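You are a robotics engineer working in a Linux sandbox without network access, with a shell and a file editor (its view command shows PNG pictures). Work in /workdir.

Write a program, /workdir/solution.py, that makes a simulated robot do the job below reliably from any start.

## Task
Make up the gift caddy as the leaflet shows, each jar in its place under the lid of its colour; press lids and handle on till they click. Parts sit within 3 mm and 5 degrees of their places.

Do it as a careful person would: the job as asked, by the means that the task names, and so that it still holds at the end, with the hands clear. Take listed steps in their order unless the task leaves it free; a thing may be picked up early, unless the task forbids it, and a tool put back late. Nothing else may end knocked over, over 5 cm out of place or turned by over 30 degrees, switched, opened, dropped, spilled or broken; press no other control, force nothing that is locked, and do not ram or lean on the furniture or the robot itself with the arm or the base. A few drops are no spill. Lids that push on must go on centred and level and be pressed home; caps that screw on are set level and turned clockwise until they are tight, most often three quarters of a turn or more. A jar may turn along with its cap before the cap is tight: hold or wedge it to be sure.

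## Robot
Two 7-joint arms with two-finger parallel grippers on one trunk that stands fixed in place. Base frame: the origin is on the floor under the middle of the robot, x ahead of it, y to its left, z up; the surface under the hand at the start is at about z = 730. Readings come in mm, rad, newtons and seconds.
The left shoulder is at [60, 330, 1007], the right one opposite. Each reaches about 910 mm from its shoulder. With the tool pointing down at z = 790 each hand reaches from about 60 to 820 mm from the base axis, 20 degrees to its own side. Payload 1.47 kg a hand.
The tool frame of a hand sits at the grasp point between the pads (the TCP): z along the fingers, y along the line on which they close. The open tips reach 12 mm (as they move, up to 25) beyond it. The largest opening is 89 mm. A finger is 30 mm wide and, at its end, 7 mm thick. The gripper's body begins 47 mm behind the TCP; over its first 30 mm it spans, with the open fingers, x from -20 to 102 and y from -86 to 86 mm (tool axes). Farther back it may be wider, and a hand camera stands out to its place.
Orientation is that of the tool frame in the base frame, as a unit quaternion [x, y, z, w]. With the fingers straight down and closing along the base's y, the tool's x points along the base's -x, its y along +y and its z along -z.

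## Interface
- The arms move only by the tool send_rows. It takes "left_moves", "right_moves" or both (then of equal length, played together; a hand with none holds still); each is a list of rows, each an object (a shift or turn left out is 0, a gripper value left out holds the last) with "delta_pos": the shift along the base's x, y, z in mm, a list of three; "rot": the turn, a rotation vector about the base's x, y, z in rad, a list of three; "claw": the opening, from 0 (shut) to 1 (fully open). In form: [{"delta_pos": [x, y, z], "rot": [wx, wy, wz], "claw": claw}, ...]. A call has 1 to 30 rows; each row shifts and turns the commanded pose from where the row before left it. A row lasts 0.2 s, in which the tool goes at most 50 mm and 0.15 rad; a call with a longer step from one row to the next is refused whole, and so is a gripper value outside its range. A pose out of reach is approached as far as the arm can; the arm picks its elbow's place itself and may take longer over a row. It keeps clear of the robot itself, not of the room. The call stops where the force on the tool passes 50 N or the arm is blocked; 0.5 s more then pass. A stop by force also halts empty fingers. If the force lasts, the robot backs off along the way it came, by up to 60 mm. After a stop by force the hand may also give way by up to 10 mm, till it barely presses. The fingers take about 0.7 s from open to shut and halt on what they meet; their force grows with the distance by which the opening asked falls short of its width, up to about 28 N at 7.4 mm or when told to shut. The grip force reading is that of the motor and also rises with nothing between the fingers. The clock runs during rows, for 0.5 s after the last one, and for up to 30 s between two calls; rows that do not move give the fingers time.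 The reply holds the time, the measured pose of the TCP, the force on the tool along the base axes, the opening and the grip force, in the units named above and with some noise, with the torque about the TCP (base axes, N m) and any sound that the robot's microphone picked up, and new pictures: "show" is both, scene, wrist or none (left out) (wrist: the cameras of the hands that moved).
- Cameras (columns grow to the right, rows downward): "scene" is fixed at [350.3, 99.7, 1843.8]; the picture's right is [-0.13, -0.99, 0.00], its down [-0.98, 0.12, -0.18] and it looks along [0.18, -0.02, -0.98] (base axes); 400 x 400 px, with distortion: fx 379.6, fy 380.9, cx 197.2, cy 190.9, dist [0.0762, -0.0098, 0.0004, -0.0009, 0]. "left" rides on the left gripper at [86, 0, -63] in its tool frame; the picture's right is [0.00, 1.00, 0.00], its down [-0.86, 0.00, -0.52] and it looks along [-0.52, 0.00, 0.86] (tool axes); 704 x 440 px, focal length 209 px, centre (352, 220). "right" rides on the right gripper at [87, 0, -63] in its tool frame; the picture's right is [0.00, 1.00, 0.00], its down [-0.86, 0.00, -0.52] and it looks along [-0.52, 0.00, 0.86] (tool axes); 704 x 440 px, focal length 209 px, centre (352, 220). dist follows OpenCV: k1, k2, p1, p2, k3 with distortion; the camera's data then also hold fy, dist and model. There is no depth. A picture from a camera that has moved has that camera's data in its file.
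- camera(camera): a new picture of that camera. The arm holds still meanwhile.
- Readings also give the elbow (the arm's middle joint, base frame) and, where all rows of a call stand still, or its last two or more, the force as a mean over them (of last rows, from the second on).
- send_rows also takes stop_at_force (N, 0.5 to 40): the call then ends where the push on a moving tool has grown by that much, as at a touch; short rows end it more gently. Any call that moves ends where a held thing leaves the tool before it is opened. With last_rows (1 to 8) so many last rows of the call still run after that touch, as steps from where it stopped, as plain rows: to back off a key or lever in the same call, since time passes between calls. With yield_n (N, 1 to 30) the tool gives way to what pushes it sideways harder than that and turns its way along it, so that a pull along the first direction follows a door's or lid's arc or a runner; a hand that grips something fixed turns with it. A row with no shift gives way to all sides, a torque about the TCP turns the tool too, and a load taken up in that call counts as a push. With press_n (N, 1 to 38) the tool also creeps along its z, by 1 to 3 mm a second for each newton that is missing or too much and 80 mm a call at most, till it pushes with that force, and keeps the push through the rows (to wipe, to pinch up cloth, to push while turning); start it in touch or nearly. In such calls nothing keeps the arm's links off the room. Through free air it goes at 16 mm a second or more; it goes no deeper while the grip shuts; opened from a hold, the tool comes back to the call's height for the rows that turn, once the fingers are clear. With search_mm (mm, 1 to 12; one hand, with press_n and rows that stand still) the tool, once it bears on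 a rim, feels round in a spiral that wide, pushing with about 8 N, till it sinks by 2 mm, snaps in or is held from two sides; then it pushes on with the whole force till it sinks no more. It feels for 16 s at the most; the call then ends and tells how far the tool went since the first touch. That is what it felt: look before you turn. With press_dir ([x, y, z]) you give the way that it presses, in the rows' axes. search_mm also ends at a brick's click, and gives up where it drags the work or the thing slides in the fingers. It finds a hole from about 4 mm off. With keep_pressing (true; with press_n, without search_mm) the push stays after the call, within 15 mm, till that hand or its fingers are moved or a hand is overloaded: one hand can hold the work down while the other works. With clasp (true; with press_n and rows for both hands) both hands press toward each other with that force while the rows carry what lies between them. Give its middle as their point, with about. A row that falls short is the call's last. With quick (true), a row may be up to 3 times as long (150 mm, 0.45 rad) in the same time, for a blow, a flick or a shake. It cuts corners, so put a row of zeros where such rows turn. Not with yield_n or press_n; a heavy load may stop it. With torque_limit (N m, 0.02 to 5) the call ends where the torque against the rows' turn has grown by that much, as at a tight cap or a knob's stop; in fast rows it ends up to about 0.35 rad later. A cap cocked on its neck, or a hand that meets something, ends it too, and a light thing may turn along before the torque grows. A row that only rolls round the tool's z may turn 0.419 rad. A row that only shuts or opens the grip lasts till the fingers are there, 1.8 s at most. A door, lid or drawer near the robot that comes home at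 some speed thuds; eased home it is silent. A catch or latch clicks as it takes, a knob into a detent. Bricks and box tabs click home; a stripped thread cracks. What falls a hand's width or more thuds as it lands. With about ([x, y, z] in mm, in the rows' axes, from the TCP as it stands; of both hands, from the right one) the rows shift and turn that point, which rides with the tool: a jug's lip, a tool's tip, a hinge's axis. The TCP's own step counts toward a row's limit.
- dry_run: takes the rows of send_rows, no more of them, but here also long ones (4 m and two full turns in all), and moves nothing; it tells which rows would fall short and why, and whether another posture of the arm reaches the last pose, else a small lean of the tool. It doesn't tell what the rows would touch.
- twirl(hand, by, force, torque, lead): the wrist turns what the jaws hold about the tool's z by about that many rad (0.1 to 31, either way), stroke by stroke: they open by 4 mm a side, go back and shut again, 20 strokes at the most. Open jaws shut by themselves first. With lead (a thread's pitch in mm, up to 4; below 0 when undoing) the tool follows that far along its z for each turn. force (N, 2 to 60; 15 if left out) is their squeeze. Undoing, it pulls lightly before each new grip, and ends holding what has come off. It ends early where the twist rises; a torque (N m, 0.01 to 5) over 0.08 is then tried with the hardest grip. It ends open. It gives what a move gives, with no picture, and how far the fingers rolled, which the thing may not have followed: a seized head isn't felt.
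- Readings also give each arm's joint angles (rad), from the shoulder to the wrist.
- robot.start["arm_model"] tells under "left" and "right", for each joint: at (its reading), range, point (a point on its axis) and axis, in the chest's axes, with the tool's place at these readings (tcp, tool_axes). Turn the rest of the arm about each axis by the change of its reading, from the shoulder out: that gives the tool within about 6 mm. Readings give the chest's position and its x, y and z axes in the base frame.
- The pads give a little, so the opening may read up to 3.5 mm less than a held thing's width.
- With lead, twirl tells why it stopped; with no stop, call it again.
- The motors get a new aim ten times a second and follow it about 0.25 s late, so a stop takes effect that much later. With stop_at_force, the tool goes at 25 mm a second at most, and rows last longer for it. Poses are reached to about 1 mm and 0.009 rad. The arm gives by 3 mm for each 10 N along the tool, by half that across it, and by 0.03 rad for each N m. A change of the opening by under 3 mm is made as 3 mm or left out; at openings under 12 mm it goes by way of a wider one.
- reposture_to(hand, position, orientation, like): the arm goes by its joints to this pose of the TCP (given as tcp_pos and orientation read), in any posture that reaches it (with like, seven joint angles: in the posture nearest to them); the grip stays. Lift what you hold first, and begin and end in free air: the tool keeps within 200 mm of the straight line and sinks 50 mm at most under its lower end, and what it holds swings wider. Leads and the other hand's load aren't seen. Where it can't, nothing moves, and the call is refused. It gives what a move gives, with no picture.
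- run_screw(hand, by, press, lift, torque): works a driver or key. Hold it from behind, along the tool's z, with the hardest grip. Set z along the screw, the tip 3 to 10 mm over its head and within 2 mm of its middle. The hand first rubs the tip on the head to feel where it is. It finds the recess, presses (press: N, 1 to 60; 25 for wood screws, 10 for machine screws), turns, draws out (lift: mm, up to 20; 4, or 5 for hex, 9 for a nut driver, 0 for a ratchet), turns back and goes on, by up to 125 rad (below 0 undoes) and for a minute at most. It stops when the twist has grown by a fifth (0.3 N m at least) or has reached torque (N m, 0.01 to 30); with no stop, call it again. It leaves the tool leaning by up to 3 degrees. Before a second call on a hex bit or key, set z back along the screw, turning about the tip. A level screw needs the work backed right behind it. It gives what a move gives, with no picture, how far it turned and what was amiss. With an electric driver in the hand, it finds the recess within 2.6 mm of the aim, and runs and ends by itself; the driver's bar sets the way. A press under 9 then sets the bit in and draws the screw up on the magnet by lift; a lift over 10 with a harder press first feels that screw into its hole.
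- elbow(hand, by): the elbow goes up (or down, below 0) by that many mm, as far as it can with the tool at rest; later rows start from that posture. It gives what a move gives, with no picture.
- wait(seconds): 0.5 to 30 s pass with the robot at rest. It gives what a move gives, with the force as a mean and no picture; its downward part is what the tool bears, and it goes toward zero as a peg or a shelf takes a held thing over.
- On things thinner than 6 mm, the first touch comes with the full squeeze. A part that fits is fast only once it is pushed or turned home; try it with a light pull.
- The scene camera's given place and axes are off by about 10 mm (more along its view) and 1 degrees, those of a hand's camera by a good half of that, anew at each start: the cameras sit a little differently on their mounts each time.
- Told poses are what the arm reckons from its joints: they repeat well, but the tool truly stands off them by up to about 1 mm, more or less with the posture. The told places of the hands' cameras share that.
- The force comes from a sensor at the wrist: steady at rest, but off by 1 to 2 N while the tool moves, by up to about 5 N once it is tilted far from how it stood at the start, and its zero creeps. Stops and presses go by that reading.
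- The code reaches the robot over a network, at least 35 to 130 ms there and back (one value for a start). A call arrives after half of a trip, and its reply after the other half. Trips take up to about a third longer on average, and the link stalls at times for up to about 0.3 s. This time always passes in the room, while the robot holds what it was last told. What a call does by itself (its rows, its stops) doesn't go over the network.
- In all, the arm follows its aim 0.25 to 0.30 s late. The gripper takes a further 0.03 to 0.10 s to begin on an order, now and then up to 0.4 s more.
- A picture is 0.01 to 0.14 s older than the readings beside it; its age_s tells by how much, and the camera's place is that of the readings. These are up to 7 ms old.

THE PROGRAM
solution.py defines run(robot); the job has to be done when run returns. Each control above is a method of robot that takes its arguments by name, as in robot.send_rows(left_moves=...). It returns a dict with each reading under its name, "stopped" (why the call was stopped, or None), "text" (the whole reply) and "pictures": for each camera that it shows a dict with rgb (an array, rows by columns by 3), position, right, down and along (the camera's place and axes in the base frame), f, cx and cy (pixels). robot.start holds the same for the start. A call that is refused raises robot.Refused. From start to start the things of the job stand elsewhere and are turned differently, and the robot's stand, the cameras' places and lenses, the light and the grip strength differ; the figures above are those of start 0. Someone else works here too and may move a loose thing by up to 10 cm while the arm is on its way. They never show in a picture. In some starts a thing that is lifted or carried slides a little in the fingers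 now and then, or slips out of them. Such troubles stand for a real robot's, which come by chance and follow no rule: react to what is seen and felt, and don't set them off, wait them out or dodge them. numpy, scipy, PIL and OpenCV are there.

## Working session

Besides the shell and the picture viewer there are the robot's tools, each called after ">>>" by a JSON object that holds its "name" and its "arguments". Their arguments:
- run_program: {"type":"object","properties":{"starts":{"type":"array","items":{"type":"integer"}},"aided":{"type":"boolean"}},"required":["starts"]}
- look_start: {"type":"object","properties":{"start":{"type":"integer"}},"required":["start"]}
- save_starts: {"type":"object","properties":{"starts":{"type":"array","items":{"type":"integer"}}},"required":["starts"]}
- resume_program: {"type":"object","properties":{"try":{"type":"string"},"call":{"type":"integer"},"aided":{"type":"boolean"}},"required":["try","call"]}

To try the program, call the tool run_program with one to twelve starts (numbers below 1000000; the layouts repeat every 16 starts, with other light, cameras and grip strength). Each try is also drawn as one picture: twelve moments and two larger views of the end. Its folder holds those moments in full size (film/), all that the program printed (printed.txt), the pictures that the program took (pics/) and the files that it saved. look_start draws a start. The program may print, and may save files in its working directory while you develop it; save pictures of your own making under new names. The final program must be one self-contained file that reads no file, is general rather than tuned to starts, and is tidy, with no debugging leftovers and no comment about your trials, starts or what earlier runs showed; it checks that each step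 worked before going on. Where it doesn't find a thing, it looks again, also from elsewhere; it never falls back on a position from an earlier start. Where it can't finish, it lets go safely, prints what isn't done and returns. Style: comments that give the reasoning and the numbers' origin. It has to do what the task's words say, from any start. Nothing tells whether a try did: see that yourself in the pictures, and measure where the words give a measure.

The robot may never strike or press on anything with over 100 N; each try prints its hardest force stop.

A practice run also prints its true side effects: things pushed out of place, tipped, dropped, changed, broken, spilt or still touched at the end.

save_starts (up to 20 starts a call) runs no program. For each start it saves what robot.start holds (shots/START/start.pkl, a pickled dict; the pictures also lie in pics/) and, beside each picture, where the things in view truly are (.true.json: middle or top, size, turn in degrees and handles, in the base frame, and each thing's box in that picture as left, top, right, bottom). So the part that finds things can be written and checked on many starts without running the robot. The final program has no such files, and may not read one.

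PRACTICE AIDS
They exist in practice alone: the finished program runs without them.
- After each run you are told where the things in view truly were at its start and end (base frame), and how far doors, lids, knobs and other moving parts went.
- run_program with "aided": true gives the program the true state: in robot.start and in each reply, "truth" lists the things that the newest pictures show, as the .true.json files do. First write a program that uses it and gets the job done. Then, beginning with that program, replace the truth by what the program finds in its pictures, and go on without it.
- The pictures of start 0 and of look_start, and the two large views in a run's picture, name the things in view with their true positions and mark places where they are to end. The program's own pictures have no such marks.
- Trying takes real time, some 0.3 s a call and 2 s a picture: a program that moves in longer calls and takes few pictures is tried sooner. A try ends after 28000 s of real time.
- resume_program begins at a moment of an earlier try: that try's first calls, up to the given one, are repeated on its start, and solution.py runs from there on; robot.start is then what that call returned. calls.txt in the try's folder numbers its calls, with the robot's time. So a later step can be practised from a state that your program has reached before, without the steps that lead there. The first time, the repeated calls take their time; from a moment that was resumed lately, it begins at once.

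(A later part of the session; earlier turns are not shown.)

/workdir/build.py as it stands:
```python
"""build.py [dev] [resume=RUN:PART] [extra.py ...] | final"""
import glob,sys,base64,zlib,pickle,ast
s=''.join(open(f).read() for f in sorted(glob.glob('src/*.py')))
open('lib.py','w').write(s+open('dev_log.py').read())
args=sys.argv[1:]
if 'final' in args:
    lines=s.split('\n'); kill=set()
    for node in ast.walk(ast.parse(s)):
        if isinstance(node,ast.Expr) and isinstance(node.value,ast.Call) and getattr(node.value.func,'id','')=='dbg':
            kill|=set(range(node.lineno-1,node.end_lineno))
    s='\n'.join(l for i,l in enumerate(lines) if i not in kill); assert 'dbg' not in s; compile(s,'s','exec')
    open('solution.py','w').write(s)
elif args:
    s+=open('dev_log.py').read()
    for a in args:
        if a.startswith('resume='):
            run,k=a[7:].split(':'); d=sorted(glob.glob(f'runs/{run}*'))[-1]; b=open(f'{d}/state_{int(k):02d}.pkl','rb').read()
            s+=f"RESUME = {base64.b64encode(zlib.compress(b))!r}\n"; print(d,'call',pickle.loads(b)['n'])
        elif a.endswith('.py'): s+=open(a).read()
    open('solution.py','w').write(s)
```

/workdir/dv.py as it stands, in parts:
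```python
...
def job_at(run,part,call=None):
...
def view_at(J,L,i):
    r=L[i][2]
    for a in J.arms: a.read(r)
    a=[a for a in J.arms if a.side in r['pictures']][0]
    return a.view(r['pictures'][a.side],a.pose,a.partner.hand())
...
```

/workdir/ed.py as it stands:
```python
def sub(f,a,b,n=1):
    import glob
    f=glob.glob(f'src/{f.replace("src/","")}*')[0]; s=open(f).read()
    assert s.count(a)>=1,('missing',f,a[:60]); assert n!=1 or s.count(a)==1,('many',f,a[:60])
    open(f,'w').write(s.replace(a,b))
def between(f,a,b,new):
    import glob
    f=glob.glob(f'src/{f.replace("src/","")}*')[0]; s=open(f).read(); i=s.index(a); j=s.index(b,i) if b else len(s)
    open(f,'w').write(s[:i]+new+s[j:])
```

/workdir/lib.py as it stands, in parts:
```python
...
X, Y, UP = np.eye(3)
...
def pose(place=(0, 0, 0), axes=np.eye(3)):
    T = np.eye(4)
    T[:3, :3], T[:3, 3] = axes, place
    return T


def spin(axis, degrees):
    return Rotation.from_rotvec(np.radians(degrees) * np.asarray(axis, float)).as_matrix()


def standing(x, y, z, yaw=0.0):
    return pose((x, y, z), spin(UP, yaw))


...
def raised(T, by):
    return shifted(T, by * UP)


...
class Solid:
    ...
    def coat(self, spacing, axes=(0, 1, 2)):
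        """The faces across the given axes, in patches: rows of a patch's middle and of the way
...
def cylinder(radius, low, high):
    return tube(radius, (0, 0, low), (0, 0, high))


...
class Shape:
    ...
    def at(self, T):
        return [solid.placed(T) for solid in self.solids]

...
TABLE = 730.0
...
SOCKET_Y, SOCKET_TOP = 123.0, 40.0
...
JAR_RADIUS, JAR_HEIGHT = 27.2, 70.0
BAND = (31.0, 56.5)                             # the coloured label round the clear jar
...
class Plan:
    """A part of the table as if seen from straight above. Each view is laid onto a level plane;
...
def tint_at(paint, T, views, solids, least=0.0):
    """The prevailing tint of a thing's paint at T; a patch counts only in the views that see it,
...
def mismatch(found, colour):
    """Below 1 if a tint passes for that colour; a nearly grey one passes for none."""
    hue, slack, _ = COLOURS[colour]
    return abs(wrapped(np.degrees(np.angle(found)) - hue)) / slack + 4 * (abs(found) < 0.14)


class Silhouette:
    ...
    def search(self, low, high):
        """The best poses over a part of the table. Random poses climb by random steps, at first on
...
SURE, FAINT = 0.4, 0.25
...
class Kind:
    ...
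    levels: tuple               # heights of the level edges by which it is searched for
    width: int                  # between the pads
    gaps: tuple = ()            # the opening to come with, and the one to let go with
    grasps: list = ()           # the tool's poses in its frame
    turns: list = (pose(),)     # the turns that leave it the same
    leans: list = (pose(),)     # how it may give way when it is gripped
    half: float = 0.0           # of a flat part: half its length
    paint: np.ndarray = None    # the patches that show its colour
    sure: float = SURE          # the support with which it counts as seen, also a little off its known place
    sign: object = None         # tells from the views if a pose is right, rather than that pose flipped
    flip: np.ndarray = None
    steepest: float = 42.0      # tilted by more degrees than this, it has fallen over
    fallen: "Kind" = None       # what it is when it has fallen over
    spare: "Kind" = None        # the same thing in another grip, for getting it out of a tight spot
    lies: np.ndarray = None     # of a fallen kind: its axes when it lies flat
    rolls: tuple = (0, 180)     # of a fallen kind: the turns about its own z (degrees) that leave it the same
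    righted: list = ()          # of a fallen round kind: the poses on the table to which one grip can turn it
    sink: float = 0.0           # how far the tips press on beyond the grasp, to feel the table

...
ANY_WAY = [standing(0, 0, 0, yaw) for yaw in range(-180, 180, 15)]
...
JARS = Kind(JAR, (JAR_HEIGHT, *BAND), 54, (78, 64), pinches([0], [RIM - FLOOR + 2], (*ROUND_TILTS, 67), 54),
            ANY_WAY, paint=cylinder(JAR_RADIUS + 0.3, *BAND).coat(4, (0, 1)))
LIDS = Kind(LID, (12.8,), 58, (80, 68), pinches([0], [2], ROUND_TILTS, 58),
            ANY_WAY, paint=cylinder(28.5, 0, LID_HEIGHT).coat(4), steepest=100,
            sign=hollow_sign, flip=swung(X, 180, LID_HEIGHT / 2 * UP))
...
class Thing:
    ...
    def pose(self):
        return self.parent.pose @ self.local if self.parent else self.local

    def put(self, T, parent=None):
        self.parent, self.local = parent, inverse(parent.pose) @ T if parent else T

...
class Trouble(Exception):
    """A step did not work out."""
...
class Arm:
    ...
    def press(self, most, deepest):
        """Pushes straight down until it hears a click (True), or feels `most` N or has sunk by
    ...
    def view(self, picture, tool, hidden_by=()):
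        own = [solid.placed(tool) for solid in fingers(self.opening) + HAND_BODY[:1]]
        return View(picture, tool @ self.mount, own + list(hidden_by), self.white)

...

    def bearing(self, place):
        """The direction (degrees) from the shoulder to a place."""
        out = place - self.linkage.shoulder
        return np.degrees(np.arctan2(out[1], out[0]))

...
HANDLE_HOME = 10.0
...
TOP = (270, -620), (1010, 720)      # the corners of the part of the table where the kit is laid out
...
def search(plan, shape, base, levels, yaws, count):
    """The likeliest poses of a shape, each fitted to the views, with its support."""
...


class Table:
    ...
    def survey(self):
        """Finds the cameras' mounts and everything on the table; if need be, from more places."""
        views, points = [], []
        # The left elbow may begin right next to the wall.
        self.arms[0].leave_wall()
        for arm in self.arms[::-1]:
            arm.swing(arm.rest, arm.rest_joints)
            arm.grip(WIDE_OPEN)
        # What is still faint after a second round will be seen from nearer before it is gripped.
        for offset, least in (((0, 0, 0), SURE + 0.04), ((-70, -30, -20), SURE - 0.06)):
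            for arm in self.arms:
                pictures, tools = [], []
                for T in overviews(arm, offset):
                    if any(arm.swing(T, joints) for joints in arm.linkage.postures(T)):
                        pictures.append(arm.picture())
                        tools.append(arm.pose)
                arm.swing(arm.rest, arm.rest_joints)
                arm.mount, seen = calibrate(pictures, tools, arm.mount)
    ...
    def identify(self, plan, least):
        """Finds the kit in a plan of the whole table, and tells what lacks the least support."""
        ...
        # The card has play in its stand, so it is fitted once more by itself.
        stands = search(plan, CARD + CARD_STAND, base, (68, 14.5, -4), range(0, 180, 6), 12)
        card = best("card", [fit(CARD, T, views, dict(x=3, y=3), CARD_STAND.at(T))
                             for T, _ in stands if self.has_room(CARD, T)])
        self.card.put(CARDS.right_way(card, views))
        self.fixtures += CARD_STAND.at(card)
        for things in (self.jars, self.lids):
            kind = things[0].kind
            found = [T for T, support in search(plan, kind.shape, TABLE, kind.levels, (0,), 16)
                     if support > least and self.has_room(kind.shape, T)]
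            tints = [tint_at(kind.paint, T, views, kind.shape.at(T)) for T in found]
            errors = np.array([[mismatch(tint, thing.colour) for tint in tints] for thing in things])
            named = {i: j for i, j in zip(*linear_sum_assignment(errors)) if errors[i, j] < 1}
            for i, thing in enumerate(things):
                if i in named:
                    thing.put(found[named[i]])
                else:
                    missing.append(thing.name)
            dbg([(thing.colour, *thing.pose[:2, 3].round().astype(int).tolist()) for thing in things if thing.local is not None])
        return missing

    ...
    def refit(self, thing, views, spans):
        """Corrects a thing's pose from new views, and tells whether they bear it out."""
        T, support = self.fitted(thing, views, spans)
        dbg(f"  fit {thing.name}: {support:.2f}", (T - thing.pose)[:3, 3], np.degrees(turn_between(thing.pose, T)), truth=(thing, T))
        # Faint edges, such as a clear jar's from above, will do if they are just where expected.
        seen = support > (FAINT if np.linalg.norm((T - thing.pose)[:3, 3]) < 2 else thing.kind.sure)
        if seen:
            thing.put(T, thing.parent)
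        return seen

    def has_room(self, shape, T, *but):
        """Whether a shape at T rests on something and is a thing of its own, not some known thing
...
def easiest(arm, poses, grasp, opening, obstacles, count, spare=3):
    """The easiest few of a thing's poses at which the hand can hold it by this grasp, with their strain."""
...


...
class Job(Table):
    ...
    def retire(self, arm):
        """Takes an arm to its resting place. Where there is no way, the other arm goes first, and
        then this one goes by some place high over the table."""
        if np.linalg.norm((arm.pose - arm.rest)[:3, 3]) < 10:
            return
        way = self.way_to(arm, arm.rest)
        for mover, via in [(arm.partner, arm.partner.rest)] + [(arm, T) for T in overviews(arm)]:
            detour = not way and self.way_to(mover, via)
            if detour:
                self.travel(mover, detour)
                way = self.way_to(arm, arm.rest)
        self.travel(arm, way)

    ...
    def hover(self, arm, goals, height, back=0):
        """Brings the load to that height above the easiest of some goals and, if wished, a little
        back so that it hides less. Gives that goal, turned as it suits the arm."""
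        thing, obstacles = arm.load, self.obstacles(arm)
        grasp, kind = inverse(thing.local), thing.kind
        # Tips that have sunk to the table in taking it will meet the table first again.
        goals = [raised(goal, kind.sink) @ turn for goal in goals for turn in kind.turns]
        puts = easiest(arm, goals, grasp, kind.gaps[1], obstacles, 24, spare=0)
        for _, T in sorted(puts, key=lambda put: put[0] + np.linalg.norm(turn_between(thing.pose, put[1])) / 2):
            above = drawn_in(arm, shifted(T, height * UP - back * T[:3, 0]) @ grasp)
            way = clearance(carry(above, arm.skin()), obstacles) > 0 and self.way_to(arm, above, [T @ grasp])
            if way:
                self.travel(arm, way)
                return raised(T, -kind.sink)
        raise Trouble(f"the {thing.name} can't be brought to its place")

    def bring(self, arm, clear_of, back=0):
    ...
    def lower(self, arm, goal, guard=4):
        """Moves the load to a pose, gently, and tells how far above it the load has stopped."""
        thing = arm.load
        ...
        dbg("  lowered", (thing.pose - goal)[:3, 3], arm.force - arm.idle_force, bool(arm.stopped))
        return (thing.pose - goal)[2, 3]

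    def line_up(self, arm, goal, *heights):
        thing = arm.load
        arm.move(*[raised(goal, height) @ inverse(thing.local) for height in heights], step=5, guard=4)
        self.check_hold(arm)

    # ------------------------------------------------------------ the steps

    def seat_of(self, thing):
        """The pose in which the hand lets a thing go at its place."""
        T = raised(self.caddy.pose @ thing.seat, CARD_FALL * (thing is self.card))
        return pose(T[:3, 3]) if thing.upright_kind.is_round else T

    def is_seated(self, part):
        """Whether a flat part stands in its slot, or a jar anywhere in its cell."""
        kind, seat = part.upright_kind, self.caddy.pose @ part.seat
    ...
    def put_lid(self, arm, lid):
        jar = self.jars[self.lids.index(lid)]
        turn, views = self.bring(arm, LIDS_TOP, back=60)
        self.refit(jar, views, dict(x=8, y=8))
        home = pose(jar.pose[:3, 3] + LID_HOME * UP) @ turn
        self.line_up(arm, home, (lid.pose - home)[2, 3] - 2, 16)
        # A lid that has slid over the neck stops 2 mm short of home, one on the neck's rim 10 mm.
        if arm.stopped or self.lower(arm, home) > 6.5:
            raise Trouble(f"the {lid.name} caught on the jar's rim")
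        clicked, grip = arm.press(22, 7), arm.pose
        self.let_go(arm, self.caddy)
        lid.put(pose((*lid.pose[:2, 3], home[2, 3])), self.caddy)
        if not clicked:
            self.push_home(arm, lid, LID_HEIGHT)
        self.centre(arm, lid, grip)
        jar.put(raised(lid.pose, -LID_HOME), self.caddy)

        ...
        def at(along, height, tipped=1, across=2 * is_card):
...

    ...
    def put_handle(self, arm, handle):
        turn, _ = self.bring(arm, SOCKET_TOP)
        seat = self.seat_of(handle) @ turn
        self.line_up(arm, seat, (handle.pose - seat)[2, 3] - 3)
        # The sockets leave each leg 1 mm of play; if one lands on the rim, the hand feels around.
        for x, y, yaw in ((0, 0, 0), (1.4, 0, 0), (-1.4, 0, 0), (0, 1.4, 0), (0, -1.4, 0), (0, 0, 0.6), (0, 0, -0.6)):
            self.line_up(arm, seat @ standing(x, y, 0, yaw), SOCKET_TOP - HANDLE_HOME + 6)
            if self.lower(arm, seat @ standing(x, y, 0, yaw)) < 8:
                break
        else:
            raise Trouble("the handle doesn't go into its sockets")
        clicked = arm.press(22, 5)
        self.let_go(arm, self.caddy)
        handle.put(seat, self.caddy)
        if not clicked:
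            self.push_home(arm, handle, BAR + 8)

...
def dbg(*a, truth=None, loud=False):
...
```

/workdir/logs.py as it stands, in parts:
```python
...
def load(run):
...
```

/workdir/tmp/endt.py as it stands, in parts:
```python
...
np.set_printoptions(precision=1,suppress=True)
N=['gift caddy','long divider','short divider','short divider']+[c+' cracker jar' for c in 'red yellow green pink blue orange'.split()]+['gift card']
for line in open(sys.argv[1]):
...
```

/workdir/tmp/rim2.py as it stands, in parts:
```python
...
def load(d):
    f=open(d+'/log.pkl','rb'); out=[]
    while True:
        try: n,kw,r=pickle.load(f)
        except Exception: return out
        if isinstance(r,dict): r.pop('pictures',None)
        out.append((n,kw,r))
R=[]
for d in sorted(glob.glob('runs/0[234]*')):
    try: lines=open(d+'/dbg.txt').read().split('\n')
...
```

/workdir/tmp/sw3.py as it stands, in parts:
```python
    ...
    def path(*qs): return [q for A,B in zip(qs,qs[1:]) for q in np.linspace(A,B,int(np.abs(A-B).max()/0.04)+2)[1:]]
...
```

```bash
cd /workdir && cat > tmp/s94b.py <<'E'
import sys,json; sys.path.insert(0,'.')
from dv import *
J,L=job_at(sys.argv[1],0)
lib.dbg=lambda *a,**k:None
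N=[i for i in range(1,70) if isinstance(L[i][2],dict) and L[i][2].get('pictures')][:28]
tr={t['name']:t['centre'] for i in N for t in L[i][2]['truth']}
for n in (14,28):
    V=[view_at(J,L,i) for i in N[:n]]; plan=Plan(V,*TOP)
    for kind,key in ((JARS,'cracker'),(LIDS,'lid')):
        out=[]
        for T,s in search(plan,kind.shape,TABLE,kind.levels,(0,),16):
            d,name=min((np.linalg.norm(T[:2,3]-c[:2]),k) for k,c in tr.items())
            out.append(f"{name.split()[0] if key in name and d<6 else '-'}{'' if J.has_room(kind.shape,T,*J.jars,*(J.lids)) else '#'} {s:.2f}")
        print(n,key,' | '.join(out))
E
OMP_NUM_THREADS=1 python tmp/s94b.py 045_start94; for d in runs/04[04]_* runs/03[89]_*; do echo -n "$(basename $d):$(head -70 $d/calls.txt | grep -c reposture) "; done
```

```text
14 cracker red 0.41 | yellow 0.31 | blue 0.41 | green 0.36 | pink 0.38 | orange 0.33 | - 0.11 | - 0.25 | - 0.10 | - 0.09 | - 0.08 | - 0.23 | - 0.07 | - 0.23 | - 0.26 | - 0.20
14 lid green 0.56 | red 0.52 | blue 0.55 | - 0.48 | yellow 0.56 | pink 0.50 | - 0.23 | - 0.25 | - 0.27 | - 0.24 | - 0.32 | - 0.24 | - 0.30 | - 0.22 | - 0.23 | - 0.22
28 cracker red 0.38 | orange 0.36 | blue 0.43 | yellow 0.33 | pink 0.36 | green 0.37 | - 0.08 | - 0.10 | - 0.25 | - 0.07 | - 0.08 | - 0.26 | - 0.25 | - 0.24 | - 0.23 | - 0.07
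28 lid red 0.54 | green 0.55 | - 0.49 | blue 0.54 | yellow 0.55 | pink 0.49 | - 0.23 | - 0.25 | - 0.25 | - 0.26 | - 0.23 | - 0.26 | - 0.21 | - 0.23 | - 0.26 | - 0.26
040_start82:23 040_start83:23 040_start84:24 040_start85:36 040_start86:24 040_start87:24 040_start88:24 040_start89:24 040_start90:23 040_start91:30 040_start92:24 040_start93:24 044_start100:24 044_start101:23 044_start102:24 044_start103:24 044_start104:24 044_start105:24 044_start94:36 044_start95:24 044_start96:24 044_start97:24 044_start98:23 044_start99:23 038_start58:23 038_start59:24 038_start60:24 038_start61:36 038_start62:24 038_start63:24 038_start64:24 038_start65:24 038_start66:23 038_start67:23 038_start68:24 038_start69:24 039_start70:24 039_start71:25 039_start72:24 039_start73:24 039_start74:36 039_start75:24 039_start76:24 039_start77:24 039_start78:24 039_start79:36 039_start80:23 039_start81:24 
```

```bash
cd /workdir && cat > tmp/e7.py <<'E'
from ed import *
sub('65','''    sure: float = SURE          # the support with which it counts as seen, also a little off its known place
''','''    sure: float = SURE          # the support with which it counts as seen, also a little off its known place
    near: float = 2.0           # within so many mm of its known place a faint support will do
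''')
sub('65','''            ANY_WAY, paint=cylinder(JAR_RADIUS + 0.3, *BAND).coat(4, (0, 1)))''',
'''            ANY_WAY, paint=cylinder(JAR_RADIUS + 0.3, *BAND).coat(4, (0, 1)), near=4)''')
sub('75','''np.linalg.norm((T - thing.pose)[:3, 3]) < 2 else thing.kind.sure)''','''np.linalg.norm((T - thing.pose)[:3, 3]) < thing.kind.near else thing.kind.sure)''')
sub('75','((-70, -30, -20), SURE - 0.06)):','((-70, -30, -20), FAINT + 0.03)):')
between('75','''            found = [T for T, support in search(plan, kind.shape, TABLE, kind.levels, (0,), 16)''','''            dbg([(thing.colour''','''            found = [(T, support) for T, support in search(plan, kind.shape, TABLE, kind.levels, (0,), 16)
                     if support > least and self.has_room(kind.shape, T)]
            tints = [tint_at(kind.paint, T, views, kind.shape.at(T)) for T, _ in found]
            errors = np.array([[mismatch(tint, thing.colour) for tint in tints] for thing in things])
            # A lid faintly resembles the jar of its colour; a tenth more support outweighs a better hue.
            costs = np.where(errors < 1, errors - [10 * support for _, support in found], 1)
            named = {i: j for i, j in zip(*linear_sum_assignment(costs)) if errors[i, j] < 1}
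            for i, thing in enumerate(things):
                if i in named:
                    thing.put(found[named[i]][0])
                else:
                    missing.append(thing.name)
''')
sub('90','''        raise Trouble(f"the {thing.name} can't be brought to its place")
''','''        if arm.partner.load or arm.partner.is_resting():
            raise Trouble(f"the {thing.name} can't be brought to its place")
        # The other hand has come to look, and may be in the way.
        self.retire(arm.partner)
        return self.hover(arm, goals, height, back)
''')
sub('90','''        goals = [raised(goal, kind.sink) @ turn for goal in goals for turn in kind.turns]
        puts = easiest(arm, goals, grasp,''','''        poses = [raised(goal, kind.sink) @ turn for goal in goals for turn in kind.turns]
        puts = easiest(arm, poses, grasp,''')
sub('90','''        if np.linalg.norm((arm.pose - arm.rest)[:3, 3]) < 10:
''','''        if arm.is_resting():
''')
sub('70','''    def bearing(self, place):''','''    def is_resting(self):
        return np.linalg.norm((self.pose - self.rest)[:3, 3]) < 15

    def bearing(self, place):''')
sub('90','''    # ------------------------------------------------------------ the steps
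''','''    def feel_in(self, arm, seat, offsets, height, enough):
        """Lowers the load from some height toward its seat and, as long as it lands on a rim, again at
        each of some offsets. Tells whether it has come down to within enough mm."""
        for goal in [seat] + [seat @ offset for offset in offsets]:
            self.line_up(arm, goal, height)
            if arm.stopped:
                break
            if self.lower(arm, goal) < enough:
                return True
            self.line_up(arm, goal, height)
        return False

    # ------------------------------------------------------------ the steps
''')
sub('90','''        self.line_up(arm, home, (lid.pose - home)[2, 3] - 2, 16)
        # A lid that has slid over the neck stops 2 mm short of home, one on the neck's rim 10 mm.
        if arm.stopped or self.lower(arm, home) > 6.5:
''','''        self.line_up(arm, home, (lid.pose - home)[2, 3] - 2)
        # A lid that has slid over the neck stops 2 mm short of home, one on the neck's rim 10 mm. It has
        # 2 mm of play; a blurred picture may be off by up to 4 mm, mostly along the view.
        offsets = [pose(spin(UP, yaw) @ (2.7, 0, 0)) for yaw in (180, 120, -120, 60, -60, 0)]
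        if arm.stopped or not self.feel_in(arm, home, offsets, 16, 6.5):
''')
between('90','''        # The sockets leave each leg 1 mm of play''','''        clicked = arm.press(22, 5)''','''        # The sockets leave each leg 1 mm of play; 0.6 degrees shift a leg about as far as the other offsets.
        offsets = [standing(sign * x, sign * y, 0, sign * yaw) for x, y, yaw in np.diag((1.4, 1.4, 0.6)) for sign in (1, -1)]
        if not self.feel_in(arm, seat, offsets, SOCKET_TOP - HANDLE_HOME + 6, 8):
            raise Trouble("the handle doesn't go into its sockets")
''')
sub('90','''        offsets = [standing(sign * x, sign * y, 0, sign * yaw) for x, y, yaw in np.diag((1.4, 1.4, 0.6)) for sign in (1, -1)]
''','''        offsets = [standing(*sign * step) for step in np.diag((1.4, 1.4, 0, 0.6))[[0, 1, 3]] for sign in (1, -1)]
''')
sub('90','''        offsets = [standing(*sign * step) for step in np.diag((1.4, 1.4, 0, 0.6))[[0, 1, 3]] for sign in (1, -1)]
''','''        steps = (1.4, 0, 0, 0), (0, 1.4, 0, 0), (0, 0, 0, 0.6)
        offsets = [standing(*np.multiply(sign, step)) for step in steps for sign in (1, -1)]
''')
E
PYTHONPATH=. python tmp/e7.py && python build.py && awk 'length>120 && !/dbg/{print FILENAME": "FNR": "length}' src/*.py; grep -n "def steps_between" -A6 src/10*; cat t_id.py
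```

```text
80:def steps_between(A, B, length):
81-    """How many steps lead from A to B if each goes at most that many mm, or 3 mrad for each mm."""
82-    return int(max(np.linalg.norm(B[:3, 3] - A[:3, 3]), np.linalg.norm(turn_between(A, B)) / 0.003) / length) + 1
83-
84-
85-def yaw_of(T):
86-    return np.degrees(np.arctan2(T[1, 0], T[0, 0]))
"""replay the survey of logged runs; cache mounts"""
from dv import *
import sys,os
def surveyed(run):
    d=sorted(glob.glob(f'runs/{run}*'))[-1]; L=logs.load(d); r=R(); r.start=L[0][2]; J=Job(r); V=[]
    f=d+'/state_00.pkl'; g=f'tmp/mounts_{run}.pkl'
    M=pickle.load(open(f,'rb'))['mounts'] if os.path.exists(f) else pickle.load(open(g,'rb')) if os.path.exists(g) else None
    for k,a in enumerate(J.arms):
        P,T=[],[]
        for i in range(1,34):
            x=L[i][2]
            if isinstance(x,dict) and list(x.get('pictures') or ())==[a.side]: a.read(x); P.append(x['pictures'][a.side]); T.append(a.pose)
        a.mount=M[k] if M else calibrate(P,T,a.mount)[0]
        a.white=white_of(map(a.view,P,T)); V+=map(a.view,P,T)
    pickle.dump([a.mount for a in J.arms],open(g,'wb'))
    return J,V,L
if __name__=='__main__':
  _s=lib.search
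  def s(plan,shape,base,levels,yaws,count,*a):
    F=_s(plan,shape,base,levels,yaws,count,*a); out.append('/'.join(f'{x:.2f}'[1:] for _,x in (F[:3] if len(yaws)>1 else F[4:9]))); return F
  lib.search=s; lib.dbg=lambda *a,**k:None
  for run in sys.argv[1:]:
    J,V,L=surveyed(run); out=[]; m=J.identify(Plan(V,*TOP)); print(run,*out,J.card.pose[:2,3],m,flush=True)
```

```bash
cd /workdir && cat > tmp/id2.py <<'E'
import sys; sys.path.insert(0,'.')
from dv import *
import os
lib.dbg=lambda *a,**k:None
runs=[d for d in sorted(glob.glob('runs/0[234]*')) if int(d[5:8])>=25 and os.path.exists(d+'/state_00.pkl') and os.path.exists(d+'/log.pkl')]
seen=set(); R_=[]
for d in runs[::-1]:
    s=d.split('start')[1]
    if s not in seen: seen.add(s); R_.append(d)
for d in R_[int(sys.argv[1])::2][:22]:
    try:
        J,L=job_at(d[5:],0)
        if L[0] is None or not L[0][2].get('truth'): continue
    except Exception as e: continue
    N=[i for i in range(1,40) if isinstance(L[i][2],dict) and L[i][2].get('pictures')][:14]
    tr={t['name']:t['centre'] for i in N for t in L[i][2]['truth']}
    V=[view_at(J,L,i) for i in N]; J.fixtures=[]; J.caddy.local=None
    m=J.identify(Plan(V,*TOP),FAINT+0.03); e=[]
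    for th in J.jars+J.lids:
        k=th.name.replace(' jar',' cracker jar').replace(' lid',' jar lid')
        if k in tr and th.local is not None: e.append(np.linalg.norm(th.pose[:2,3]-tr[k][:2]))
    print(d[5:],m,f'worst {max(e):.1f}',len(e),'orange lid',J.lids[5].local is not None and round(min(np.linalg.norm(J.lids[5].pose[:2,3]-c[:2]) for c in tr.values())),flush=True)
E
(OMP_NUM_THREADS=1 timeout 560 python tmp/id2.py 0 > tmp/i0.txt & OMP_NUM_THREADS=1 timeout 560 python tmp/id2.py 1 > tmp/i1.txt; wait); cat tmp/i0.txt tmp/i1.txt
```

```text
045_start94 [] worst 3.1 11 orange lid 117
043_start0 [] worst 1.4 12 orange lid 1
042_start3 [] worst 2.0 11 orange lid 125
032_start56 [] worst 1.7 11 orange lid 129
032_start54 [] worst 1.2 11 orange lid 125
032_start52 [] worst 3.0 11 orange lid 92
032_start50 [] worst 1.6 11 orange lid 144
032_start48 [] worst 1.7 11 orange lid 96
032_start46 [] worst 1.5 11 orange lid 118
031_start44 [] worst 1.4 11 orange lid 185
031_start42 [] worst 1.1 11 orange lid 141
031_start40 [] worst 3.0 11 orange lid 129
031_start38 [] worst 1.9 11 orange lid 125
030_start28 [] worst 1.1 11 orange lid 183
030_start19 [] worst 1.4 11 orange lid 124
029_start27 [] worst 1.0 11 orange lid 110
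029_start16 [] worst 1.9 11 orange lid 95
028_start18 [] worst 2.2 11 orange lid 143
026_start36 [] worst 1.2 11 orange lid 91
026_start32 [] worst 1.8 11 orange lid 96
025_start22 [] worst 3.9 11 orange lid 126
043_start5 [] worst 1.2 11 orange lid 95
042_start8 [] worst 2.3 11 orange lid 129
032_start57 [] worst 1.1 11 orange lid 217
032_start55 [] worst 0.6 11 orange lid 131
032_start53 [] worst 1.1 12 orange lid 0
032_start51 [] worst 1.6 11 orange lid 125
032_start49 [] worst 1.6 11 orange lid 124
032_start47 [] worst 2.6 11 orange lid 140
031_start45 [] worst 1.4 11 orange lid 96
031_start43 [] worst 1.8 11 orange lid 110
031_start41 [] worst 1.2 11 orange lid 219
031_start39 [] worst 1.2 11 orange lid 131
030_start30 [] worst 2.2 11 orange lid 119
030_start23 [] worst 2.0 11 orange lid 132
030_start17 [] worst 2.2 11 orange lid 124
029_start20 [] worst 1.1 11 orange lid 92
028_start21 [] worst 1.0 11 orange lid 96
026_start37 [] worst 2.6 11 orange lid 95
026_start33 [] worst 2.0 11 orange lid 123
025_start29 [] worst 1.5 11 orange lid 95
```

```bash
cd /workdir && python build.py dev
```

```text
(no output)
```

>>> {"name": "run_program", "arguments": {"starts": [94,104], "aided": true}}

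```text
start 94: the program ran to its end; ended at 885 s after 437 calls; force stops 0; side effects: none; picture: runs/046_start94/film.png
truly, at the start (base frame, mm): gift caddy middle [733.0, 122.0, 753.0], turned -105.0 degrees; long divider middle [590.0, 80.0, 754.0], turned -90.0 degrees; short divider middle [510.0, 80.0, 754.0], turned -90.0 degrees; short divider middle [550.0, 80.0, 754.0], turned -90.0 degrees; red cracker jar middle [573.0, 292.0, 765.0], turned 87.0 degrees; yellow cracker jar middle [536.0, 431.0, 765.0], turned -161.0 degrees; green cracker jar middle [754.0, 421.0, 765.0], turned 136.0 degrees; pink cracker jar middle [411.0, 224.0, 765.0], turned 113.0 degrees; blue cracker jar middle [656.0, 367.0, 765.0], turned 68.0 degrees; orange cracker jar middle [445.0, 325.0, 765.0], turned 159.0 degrees; gift card middle [810.0, 325.0, 768.0], turned -90.0 degrees; red jar lid middle [396.0, -126.0, 737.0], turned -172.0 degrees; yellow jar lid middle [721.0, -210.0, 737.0], turned -84.0 degrees; green jar lid middle [426.0, 43.0, 737.0], turned 0.0 degrees; pink jar lid middle [781.0, -111.0, 737.0], turned -133.0 degrees; blue jar lid middle [885.0, -198.0, 737.0], turned -55.0 degrees
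truly, at the end (base frame, mm): gift caddy middle [732.0, 125.0, 753.0], turned -105.0 degrees; long divider middle [736.0, 124.0, 756.0], turned -105.0 degrees; short divider middle [727.0, 89.0, 756.0], turned -15.0 degrees; short divider middle [746.0, 159.0, 756.0], turned -15.0 degrees; red cracker jar middle [789.0, 183.0, 771.0], turned 72.0 degrees; yellow cracker jar middle [771.0, 116.0, 771.0], turned -143.0 degrees; green cracker jar middle [753.0, 45.0, 771.0], turned 77.0 degrees; pink cracker jar middle [720.0, 203.0, 771.0], turned 111.0 degrees; blue cracker jar middle [702.0, 135.0, 771.0], turned 98.0 degrees; orange cracker jar middle [683.0, 63.0, 771.0], turned 129.0 degrees; gift card middle [658.0, 144.0, 768.0], turned -105.0 degrees; red jar lid middle [789.0, 183.0, 803.0], turned -158.0 degrees; yellow jar lid middle [771.0, 116.0, 803.0], turned -24.0 degrees; green jar lid middle [753.0, 45.0, 803.0], turned -15.0 degrees; pink jar lid middle [720.0, 203.0, 803.0], turned -104.0 degrees; blue jar lid middle [702.0, 135.0, 803.0], turned -26.0 degrees
Trying again: the red lid slipped out of the fingers.
437 t884 cpu 87

start 104: the program ran to its end; ended at 743 s after 401 calls; force stops 0; side effects: none; picture: runs/046_start104/film.png
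truly, at the start (base frame, mm): gift caddy middle [734.0, 100.0, 753.0], turned -92.0 degrees; long divider middle [590.0, 80.0, 754.0], turned -90.0 degrees; short divider middle [510.0, 80.0, 754.0], turned -90.0 degrees; short divider middle [550.0, 80.0, 754.0], turned -90.0 degrees; red cracker jar middle [889.0, 402.0, 765.0], turned -137.0 degrees; yellow cracker jar middle [399.0, 158.0, 765.0], turned 164.0 degrees; green cracker jar middle [631.0, 436.0, 765.0], turned -26.0 degrees; pink cracker jar middle [572.0, 254.0, 765.0], turned 169.0 degrees; blue cracker jar middle [461.0, 344.0, 765.0], turned 160.0 degrees; orange cracker jar middle [680.0, 310.0, 765.0], turned -126.0 degrees; gift card middle [810.0, 325.0, 768.0], turned -90.0 degrees; red jar lid middle [517.0, -90.0, 737.0], turned 31.0 degrees; yellow jar lid middle [636.0, -184.0, 737.0], turned -102.0 degrees; green jar lid middle [721.0, -169.0, 737.0], turned 91.0 degrees; pink jar lid middle [395.0, 27.0, 737.0], turned -55.0 degrees; blue jar lid middle [817.0, -145.0, 737.0], turned 59.0 degrees
truly, at the end (base frame, mm): gift caddy middle [731.0, 103.0, 753.0], turned -92.0 degrees; long divider middle [735.0, 102.0, 756.0], turned -92.0 degrees; short divider middle [733.0, 67.0, 756.0], turned -2.0 degrees; short divider middle [736.0, 138.0, 756.0], turned -3.0 degrees; red cracker jar middle [773.0, 175.0, 771.0], turned -151.0 degrees; yellow cracker jar middle [770.0, 101.0, 771.0], turned 163.0 degrees; green cracker jar middle [768.0, 30.0, 771.0], turned -86.0 degrees; pink cracker jar middle [701.0, 176.0, 771.0], turned 169.0 degrees; blue cracker jar middle [700.0, 105.0, 771.0], turned 113.0 degrees; orange cracker jar middle [696.0, 33.0, 771.0], turned -171.0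 degrees; gift card middle [657.0, 106.0, 768.0], turned -92.0 degrees; red jar lid middle [773.0, 175.0, 803.0], turned 62.0 degrees; yellow jar lid middle [770.0, 101.0, 803.0], turned -102.0 degrees; green jar lid middle [768.0, 30.0, 803.0], turned 106.0 degrees; pink jar lid middle [701.0, 176.0, 803.0], turned -55.0 degrees; blue jar lid middle [700.0, 105.0, 803.0], turned 89.0 degrees
Trying again: the fingers missed the red lid.
Trying again: the red lid has been moved.
401 t743 cpu 59
```

```bash
cd /workdir; for s in 94 104; do echo == $s; grep -n "lid: \|lowered\|TROUBLE\|no grip" runs/046_start$s/dbg.txt | sed -n '/red lid: /,$p' | cut -c1-130; done; n=$(grep -n "red lid: " runs/046_start104/dbg.txt | head -1 | cut -d: -f1); sed -n "$n,+16p" runs/046_start104/dbg.txt | cut -c1-170
```

```text
== 94
98:200   451 red lid: left cost 11.5 tilt 22 x -2 yaw -45 -> -15 [ 1.   0.4 -0.1  2.2 -0.2  0.2  0.3]
99:204   458   fit red lid: 0.75 [ 1.3  0.6  0. ] [ 0.  0.  0.]  ERR [ 1.8  1.   0. ]
103:207   466 TROUBLE the red lid slipped out of the fingers
108:215   484 red lid: left cost 11.7 tilt 22 x -2 yaw -15 -> -15 [ 0.8  0.4 -0.1  2.2 -0.5  0.3  0.9]
109:219   494   fit red lid: 0.79 [ 0.5 -0.1  0. ] [ 0.  0.  0.]  ERR [ 0.9  0.7  0. ]
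114:226   511   lowered [  0.4   0.1  10. ] [-0.2 -0.1  0.1] True
115:229   515   lowered [ 0.3 -0.3  9.5] [ 0.2 -0.2  0.4] True
116:232   519   lowered [ 0.1  0.2  9.8] [ 0.3 -0.2  0.9] True
117:235   523   lowered [ 0.7  0.4  1.1] [-0.1  0.5  1. ] True
126:245   533   fit red lid: 0.33 [ 1.6  0.9  0. ] [ 0.  0. -0.]  ERR [-0.2  0.1  0. ]
128:245   533 yellow lid: right cost 17.5 tilt 46 x -11 yaw -30 -> 30 [ 0.5  0.7 -0.2  1.8 -1.3  0.5  2. ]
129:250   544   fit yellow lid: 0.76 [-1.4  0.1  0. ] [ 0.  0.  0.]  ERR [ 0.8  0.6  0. ]
134:257   560   lowered [-0.2  0.5  1.5] [-0.1  0.1  3. ] False
142:266   570   fit yellow lid: 0.62 [ 0.1 -1.6  0. ] [ 0.  0.  0.]  ERR [ 0.   0.8  0. ]
145:272   580   fit yellow lid: 0.72 [ 0.  -0.2  0. ] [ 0.  0.  0.]  ERR [ 0.3  0.2  0. ]
147:272   580 green lid: right cost 12.9 tilt 30 x -5 yaw 45 -> 30 [ 0.8  0.3 -0.1  2.5 -0.3 -0.2  0.3]
148:276   587   fit green lid: 0.68 [ 0.2  0.   0. ] [ 0.  0.  0.]  ERR [-0.3  0.6  0. ]
153:283   604   lowered [ 0.1 -0.2  1.9] [ 0.1  0.3  0.3] True
162:293   616   fit green lid: 0.76 [-1.4 -1.2  0. ] [ 0.  0.  0.]  ERR [-1.4  0.2  0. ]
164:293   616 pink lid: right cost 17.4 tilt 46 x -11 yaw 15 -> 45 [ 0.3  0.9 -0.2  1.6 -0.7 -0.2  0.8]
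165:297   623   fit pink lid: 0.68 [-1.5  0.7  0. ] [ 0.  0.  0.]  ERR [ 1.1  0.6  0. ]
170:304   640   lowered [ 0.2 -0.   2.5] [ 0.2 -0.3  2.9] False
180:315   651   fit pink lid: 0.54 [-0.7  0.1  0. ] [ 0.  0.  0.]  ERR [-0.8 -0.2  0. ]
182:315   651 blue lid: right cost 17.5 tilt 38 x -8 yaw 0 -> 30 [ 0.2  1.2 -0.1  1.  -0.2  0.4  0.3]
183:320   661   fit blue lid: 0.80 [-2.7 -0.2  0. ] [ 0.  0.  0.]  ERR [ 0.2 -0.2  0. ]
188:327   678   lowered [ 0.4  0.4  1.2] [-1.2 -0.9  3.4] False
198:338   691   fit blue lid: 0.74 [-0. -3.  0.] [ 0.  0. -0.]  ERR [-0.9 -0.5  0. ]
201:344   701   fit blue lid: 0.74 [ 0.4 -0.1  0. ] [ 0.  0. -0.]  ERR [-1.  -0.3  0. ]
203:344   701 orange lid: right cost 11.9 tilt 15 x -1 yaw 15 -> 30 [ 0.3  0.5 -0.   2.  -0.   0.4  0.1]
204:348   708   fit orange lid: 0.72 [-1.1  0.6  0. ] [ 0.  0.  0.]
209:355   724   lowered [ 0.1  0.1  1.7] [-0.6  0.   4.2] False
217:364   733   fit orange lid: 0.59 [-2.1  0.   0. ] [ 0.  0.  0.]
220:370   743   fit orange lid: 0.41 [ 1.6  0.4  0. ] [ 0.  0. -0.]
223:376   753   fit orange lid: 0.48 [ 0.3 -0.4  0. ] [ 0.  0. -0.]
234:394   798   lowered [ 2.1 -1.1 -1.4] [-0.5  0.1  0.3] False
260:424   867   lowered [ 0.2  0.2  5. ] [-0.2  0.6  1. ] True
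== 104
92:176   356 red lid: left cost 11.1 tilt 15 x -1 yaw -45 -> -15 [ 0.7  0.6  0.   1.9  0.   0.5 -0.1]
93:181   363   fit red lid: 0.84 [ 0.  1.  0.] [ 0.  0.  0.]  ERR [ 0.6  0.5  0. ]
94:183   367   no grip 0.0 None [-0.2 -0.  -0.9]
95:185   370 TROUBLE the fingers missed the red lid
96:185   370 red lid: left cost 11.1 tilt 15 x -1 yaw -45 -> -15 [ 0.7  0.6  0.   1.9  0.   0.5 -0.1]
97:187   374   fit red lid: 0.01 [-4.9  1.2  0. ] [ 0.  0.  0.]  ERR [-50.4  69.7   0. ]
98:187   374 TROUBLE the red lid has been moved
106:202   408 red lid: left cost 11.1 tilt 15 x -1 yaw -45 -> -15 [ 0.8  0.8  0.   1.4  0.   0.6 -0. ]
107:205   418   fit red lid: 0.86 [-0.3  1.2  0. ] [ 0.  0.  0.]  ERR [ 0.5  0.2  0. ]
112:212   434   lowered [ 0.1 -0.1  1.2] [-0.6  0.3  3.5] False
121:222   444   fit red lid: 0.46 [ 0.4 -0.9  0. ] [ 0.  0.  0.]  ERR [ 0.4 -1.1  0. ]
123:222   444 yellow lid: left cost 12.9 tilt 30 x -5 yaw -45 -> -45 [ 0.7  0.9  0.   1.3  0.1  0.4 -0.1]
124:226   450   fit yellow lid: 0.82 [-0.5  1.1  0. ] [ 0.  0.  0.]  ERR [ 0.4  0.3  0. ]
129:233   467   lowered [-0.1 -0.2  1.6] [-0.2  0.2  0.3] True
147:257   492   fit yellow lid: 0.64 [ 0.5 -0.8  0. ] [ 0.  0.  0.]  ERR [ 0.6 -0.2  0. ]
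150:263   501   fit yellow lid: 0.70 [-0.4 -0.3  0. ] [ 0.  0. -0.]  ERR [ 0.1 -0.3  0. ]
152:263   501 green lid: right cost 14.2 tilt 38 x -8 yaw 15 -> 30 [ 0.2  0.7  0.1  1.9  0.2 -0.1 -0.3]
153:268   510   fit green lid: 0.86 [-1. -0.  0.] [ 0.  0.  0.]  ERR [-1.2 -1.2  0. ]
158:275   526   lowered [ 0.2  0.3  1.3] [-1.1 -0.9  2.7] False
167:285   535   fit green lid: 0.80 [-1. -0.  0.] [ 0.  0.  0.]  ERR [-0.2 -1.6  0. ]
169:285   535 pink lid: left cost 7.3 tilt 0 x 0 yaw -45 -> -45 [ 0.7  0.2  0.   2.3 -0.   0.6 -0. ]
170:289   544   fit pink lid: 0.66 [ 0.2 -0.1  0. ] [ 0.  0.  0.]  ERR [-0.  -0.4  0. ]
175:296   559   lowered [ 0.6 -0.1  1.4] [-0.8  0.6  3.6] False
181:303   566   fit pink lid: 0.64 [ 0.6  0.3  0. ] [ 0.  0. -0.]  ERR [-0.2 -0.1  0. ]
183:303   566 blue lid: right cost 12.9 tilt 30 x -5 yaw 15 -> 45 [ 0.2  1.   0.   1.3  0.   0.4 -0. ]
184:307   574   fit blue lid: 0.74 [-2.3 -0.2  0. ] [ 0.  0.  0.]  ERR [-1.6 -1.5  0. ]
189:314   590   lowered [ 0.8 -0.2  9. ] [-0.1  0.4  0. ] True
190:317   594   lowered [ 0.8  1.2  3.3] [-0.2  0.1  0.8] True
200:328   606   fit blue lid: 0.76 [ 0.4  0.6  0. ] [ 0.  0.  0.]  ERR [-0.6 -1.8  0. ]
203:334   615   fit blue lid: 0.80 [ 0.6 -0.1  0. ] [ 0.  0. -0.]  ERR [-0.9 -2.4  0. ]
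205:334   615 orange lid: left cost 11.7 tilt 15 x -1 yaw 0 -> -45 [ 1.   0.9 -0.   1.3 -0.2  0.9  1.1]
206:339   627   fit orange lid: 0.86 [-0.1  1.2  0. ] [ 0.  0.  0.]
211:346   643   lowered [ 0.5  0.2  1.5] [-0.3 -0.3  0.7] True
218:354   650   fit orange lid: 0.54 [ 1.   0.2  0. ] [ 0.  0. -0.]
229:370   688   lowered [ 1.4  1.7 -2. ] [ 0.2 -2.5  0.5] False
239:391   729   lowered [ 0.3  0.8  3.5] [ 0.5 -0.3  1.5] True
176   356 red lid: left cost 11.1 tilt 15 x -1 yaw -45 -> -15 [ 0.7  0.6  0.   1.9  0.   0.5 -0.1]
181   363   fit red lid: 0.84 [ 0.  1.  0.] [ 0.  0.  0.]  ERR [ 0.6  0.5  0. ]
183   367   no grip 0.0 None [-0.2 -0.  -0.9]
185   370 TROUBLE the fingers missed the red lid
185   370 red lid: left cost 11.1 tilt 15 x -1 yaw -45 -> -15 [ 0.7  0.6  0.   1.9  0.   0.5 -0.1]
187   374   fit red lid: 0.01 [-4.9  1.2  0. ] [ 0.  0.  0.]  ERR [-50.4  69.7   0. ]
187   374 TROUBLE the red lid has been moved
187   374 find again red lid
194   390   candidate red lid [ 563.9 -159.5  730. ] [ 0.  0.  1.] 0.76  ERR [ 0.9 -1.5  0. ]
194   390   merits red lid [0.76]  ERR [ 0.9 -1.5  0. ]
202   408   candidate red lid [ 563.8 -159.   730. ] [ 0.  0.  1.] 0.8  ERR [ 0.8 -1.   0. ]
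202   408   candidate red lid [ 580.3 -288.6  730. ] [ 0.  0.  1.] 0.16  ERR [  17.3 -130.6    0. ]
202   408   merits red lid [0.8]  ERR [ 0.8 -1.   0. ]
202   408 found red lid 0 [ 564. -159.  730.]  ERR [ 0.8 -1.   0. ]
202   408 red lid: left cost 11.1 tilt 15 x -1 yaw -45 -> -15 [ 0.8  0.8  0.   1.4  0.   0.6 -0. ]
205   418   fit red lid: 0.86 [-0.3  1.2  0. ] [ 0.  0.  0.]  ERR [ 0.5  0.2  0. ]
207   422   gripped 56.8 [ 0.5 -0.   0.3] [ 0.2  0.   0.4]
```

```bash
cd /workdir && python build.py final && cp solution.py old/solution_047.py && cp -r src old/src_047 && awk 'length>120{print FILENAME": "FNR": "length}' solution.py; grep -n "dbg\|open(\|pickle\|truth" solution.py; diff old/solution_044.py solution.py
```

```text
983a984
>     near: float = 2.0           # within so many mm of its known place a faint support will do
1044c1045
<             ANY_WAY, paint=cylinder(JAR_RADIUS + 0.3, *BAND).coat(4, (0, 1)))
---
>             ANY_WAY, paint=cylinder(JAR_RADIUS + 0.3, *BAND).coat(4, (0, 1)), near=4)
1249a1251,1253
>     def is_resting(self):
>         return np.linalg.norm((self.pose - self.rest)[:3, 3]) < 15
> 
1357c1361
<         for offset, least in (((0, 0, 0), SURE + 0.04), ((-70, -30, -20), SURE - 0.06)):
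---
>         for offset, least in (((0, 0, 0), SURE + 0.04), ((-70, -30, -20), FAINT + 0.03)):
1413c1417
<             found = [T for T, support in search(plan, kind.shape, TABLE, kind.levels, (0,), 16)
---
>             found = [(T, support) for T, support in search(plan, kind.shape, TABLE, kind.levels, (0,), 16)
1415c1419
<             tints = [tint_at(kind.paint, T, views, kind.shape.at(T)) for T in found]
---
>             tints = [tint_at(kind.paint, T, views, kind.shape.at(T)) for T, _ in found]
1417c1421,1423
<             named = {i: j for i, j in zip(*linear_sum_assignment(errors)) if errors[i, j] < 1}
---
>             # A lid faintly resembles the jar of its colour; a tenth more support outweighs a better hue.
>             costs = np.where(errors < 1, errors - [10 * support for _, support in found], 1)
>             named = {i: j for i, j in zip(*linear_sum_assignment(costs)) if errors[i, j] < 1}
1420c1426
<                     thing.put(found[named[i]])
---
>                     thing.put(found[named[i]][0])
1440c1446
<         seen = support > (FAINT if np.linalg.norm((T - thing.pose)[:3, 3]) < 2 else thing.kind.sure)
---
>         seen = support > (FAINT if np.linalg.norm((T - thing.pose)[:3, 3]) < thing.kind.near else thing.kind.sure)
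1729c1735
<         if np.linalg.norm((arm.pose - arm.rest)[:3, 3]) < 10:
---
>         if arm.is_resting():
2073,2074c2079,2080
<         goals = [raised(goal, kind.sink) @ turn for goal in goals for turn in kind.turns]
<         puts = easiest(arm, goals, grasp, kind.gaps[1], obstacles, 24, spare=0)
---
>         poses = [raised(goal, kind.sink) @ turn for goal in goals for turn in kind.turns]
>         puts = easiest(arm, poses, grasp, kind.gaps[1], obstacles, 24, spare=0)
2081c2087,2091
<         raise Trouble(f"the {thing.name} can't be brought to its place")
---
>         if arm.partner.load or arm.partner.is_resting():
>             raise Trouble(f"the {thing.name} can't be brought to its place")
>         # The other hand has come to look, and may be in the way.
>         self.retire(arm.partner)
>         return self.hover(arm, goals, height, back)
2153a2164,2175
>     def feel_in(self, arm, seat, offsets, height, enough):
>         """Lowers the load from some height toward its seat and, as long as it lands on a rim, again at
>         each of some offsets. Tells whether it has come down to within enough mm."""
>         for goal in [seat] + [seat @ offset for offset in offsets]:
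>             self.line_up(arm, goal, height)
>             if arm.stopped:
>                 break
>             if self.lower(arm, goal) < enough:
>                 return True
>             self.line_up(arm, goal, height)
>         return False
> 
2210,2212c2232,2236
<         self.line_up(arm, home, (lid.pose - home)[2, 3] - 2, 16)
<         # A lid that has slid over the neck stops 2 mm short of home, one on the neck's rim 10 mm.
<         if arm.stopped or self.lower(arm, home) > 6.5:
---
>         self.line_up(arm, home, (lid.pose - home)[2, 3] - 2)
>         # A lid that has slid over the neck stops 2 mm short of home, one on the neck's rim 10 mm. It has
>         # 2 mm of play; a blurred picture may be off by up to 4 mm, mostly along the view.
>         offsets = [pose(spin(UP, yaw) @ (2.7, 0, 0)) for yaw in (180, 120, -120, 60, -60, 0)]
>         if arm.stopped or not self.feel_in(arm, home, offsets, 16, 6.5):
2277,2282c2301,2304
<         # The sockets leave each leg 1 mm of play; if one lands on the rim, the hand feels around.
<         for x, y, yaw in ((0, 0, 0), (1.4, 0, 0), (-1.4, 0, 0), (0, 1.4, 0), (0, -1.4, 0), (0, 0, 0.6), (0, 0, -0.6)):
<             self.line_up(arm, seat @ standing(x, y, 0, yaw), SOCKET_TOP - HANDLE_HOME + 6)
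<             if self.lower(arm, seat @ standing(x, y, 0, yaw)) < 8:
<                 break
<         else:
---
>         # The sockets leave each leg 1 mm of play; 0.6 degrees shift a leg about as far as the other offsets.
>         steps = (1.4, 0, 0, 0), (0, 1.4, 0, 0), (0, 0, 0, 0.6)
>         offsets = [standing(*np.multiply(sign, step)) for step in steps for sign in (1, -1)]
>         if not self.feel_in(arm, seat, offsets, SOCKET_TOP - HANDLE_HOME + 6, 8):
```

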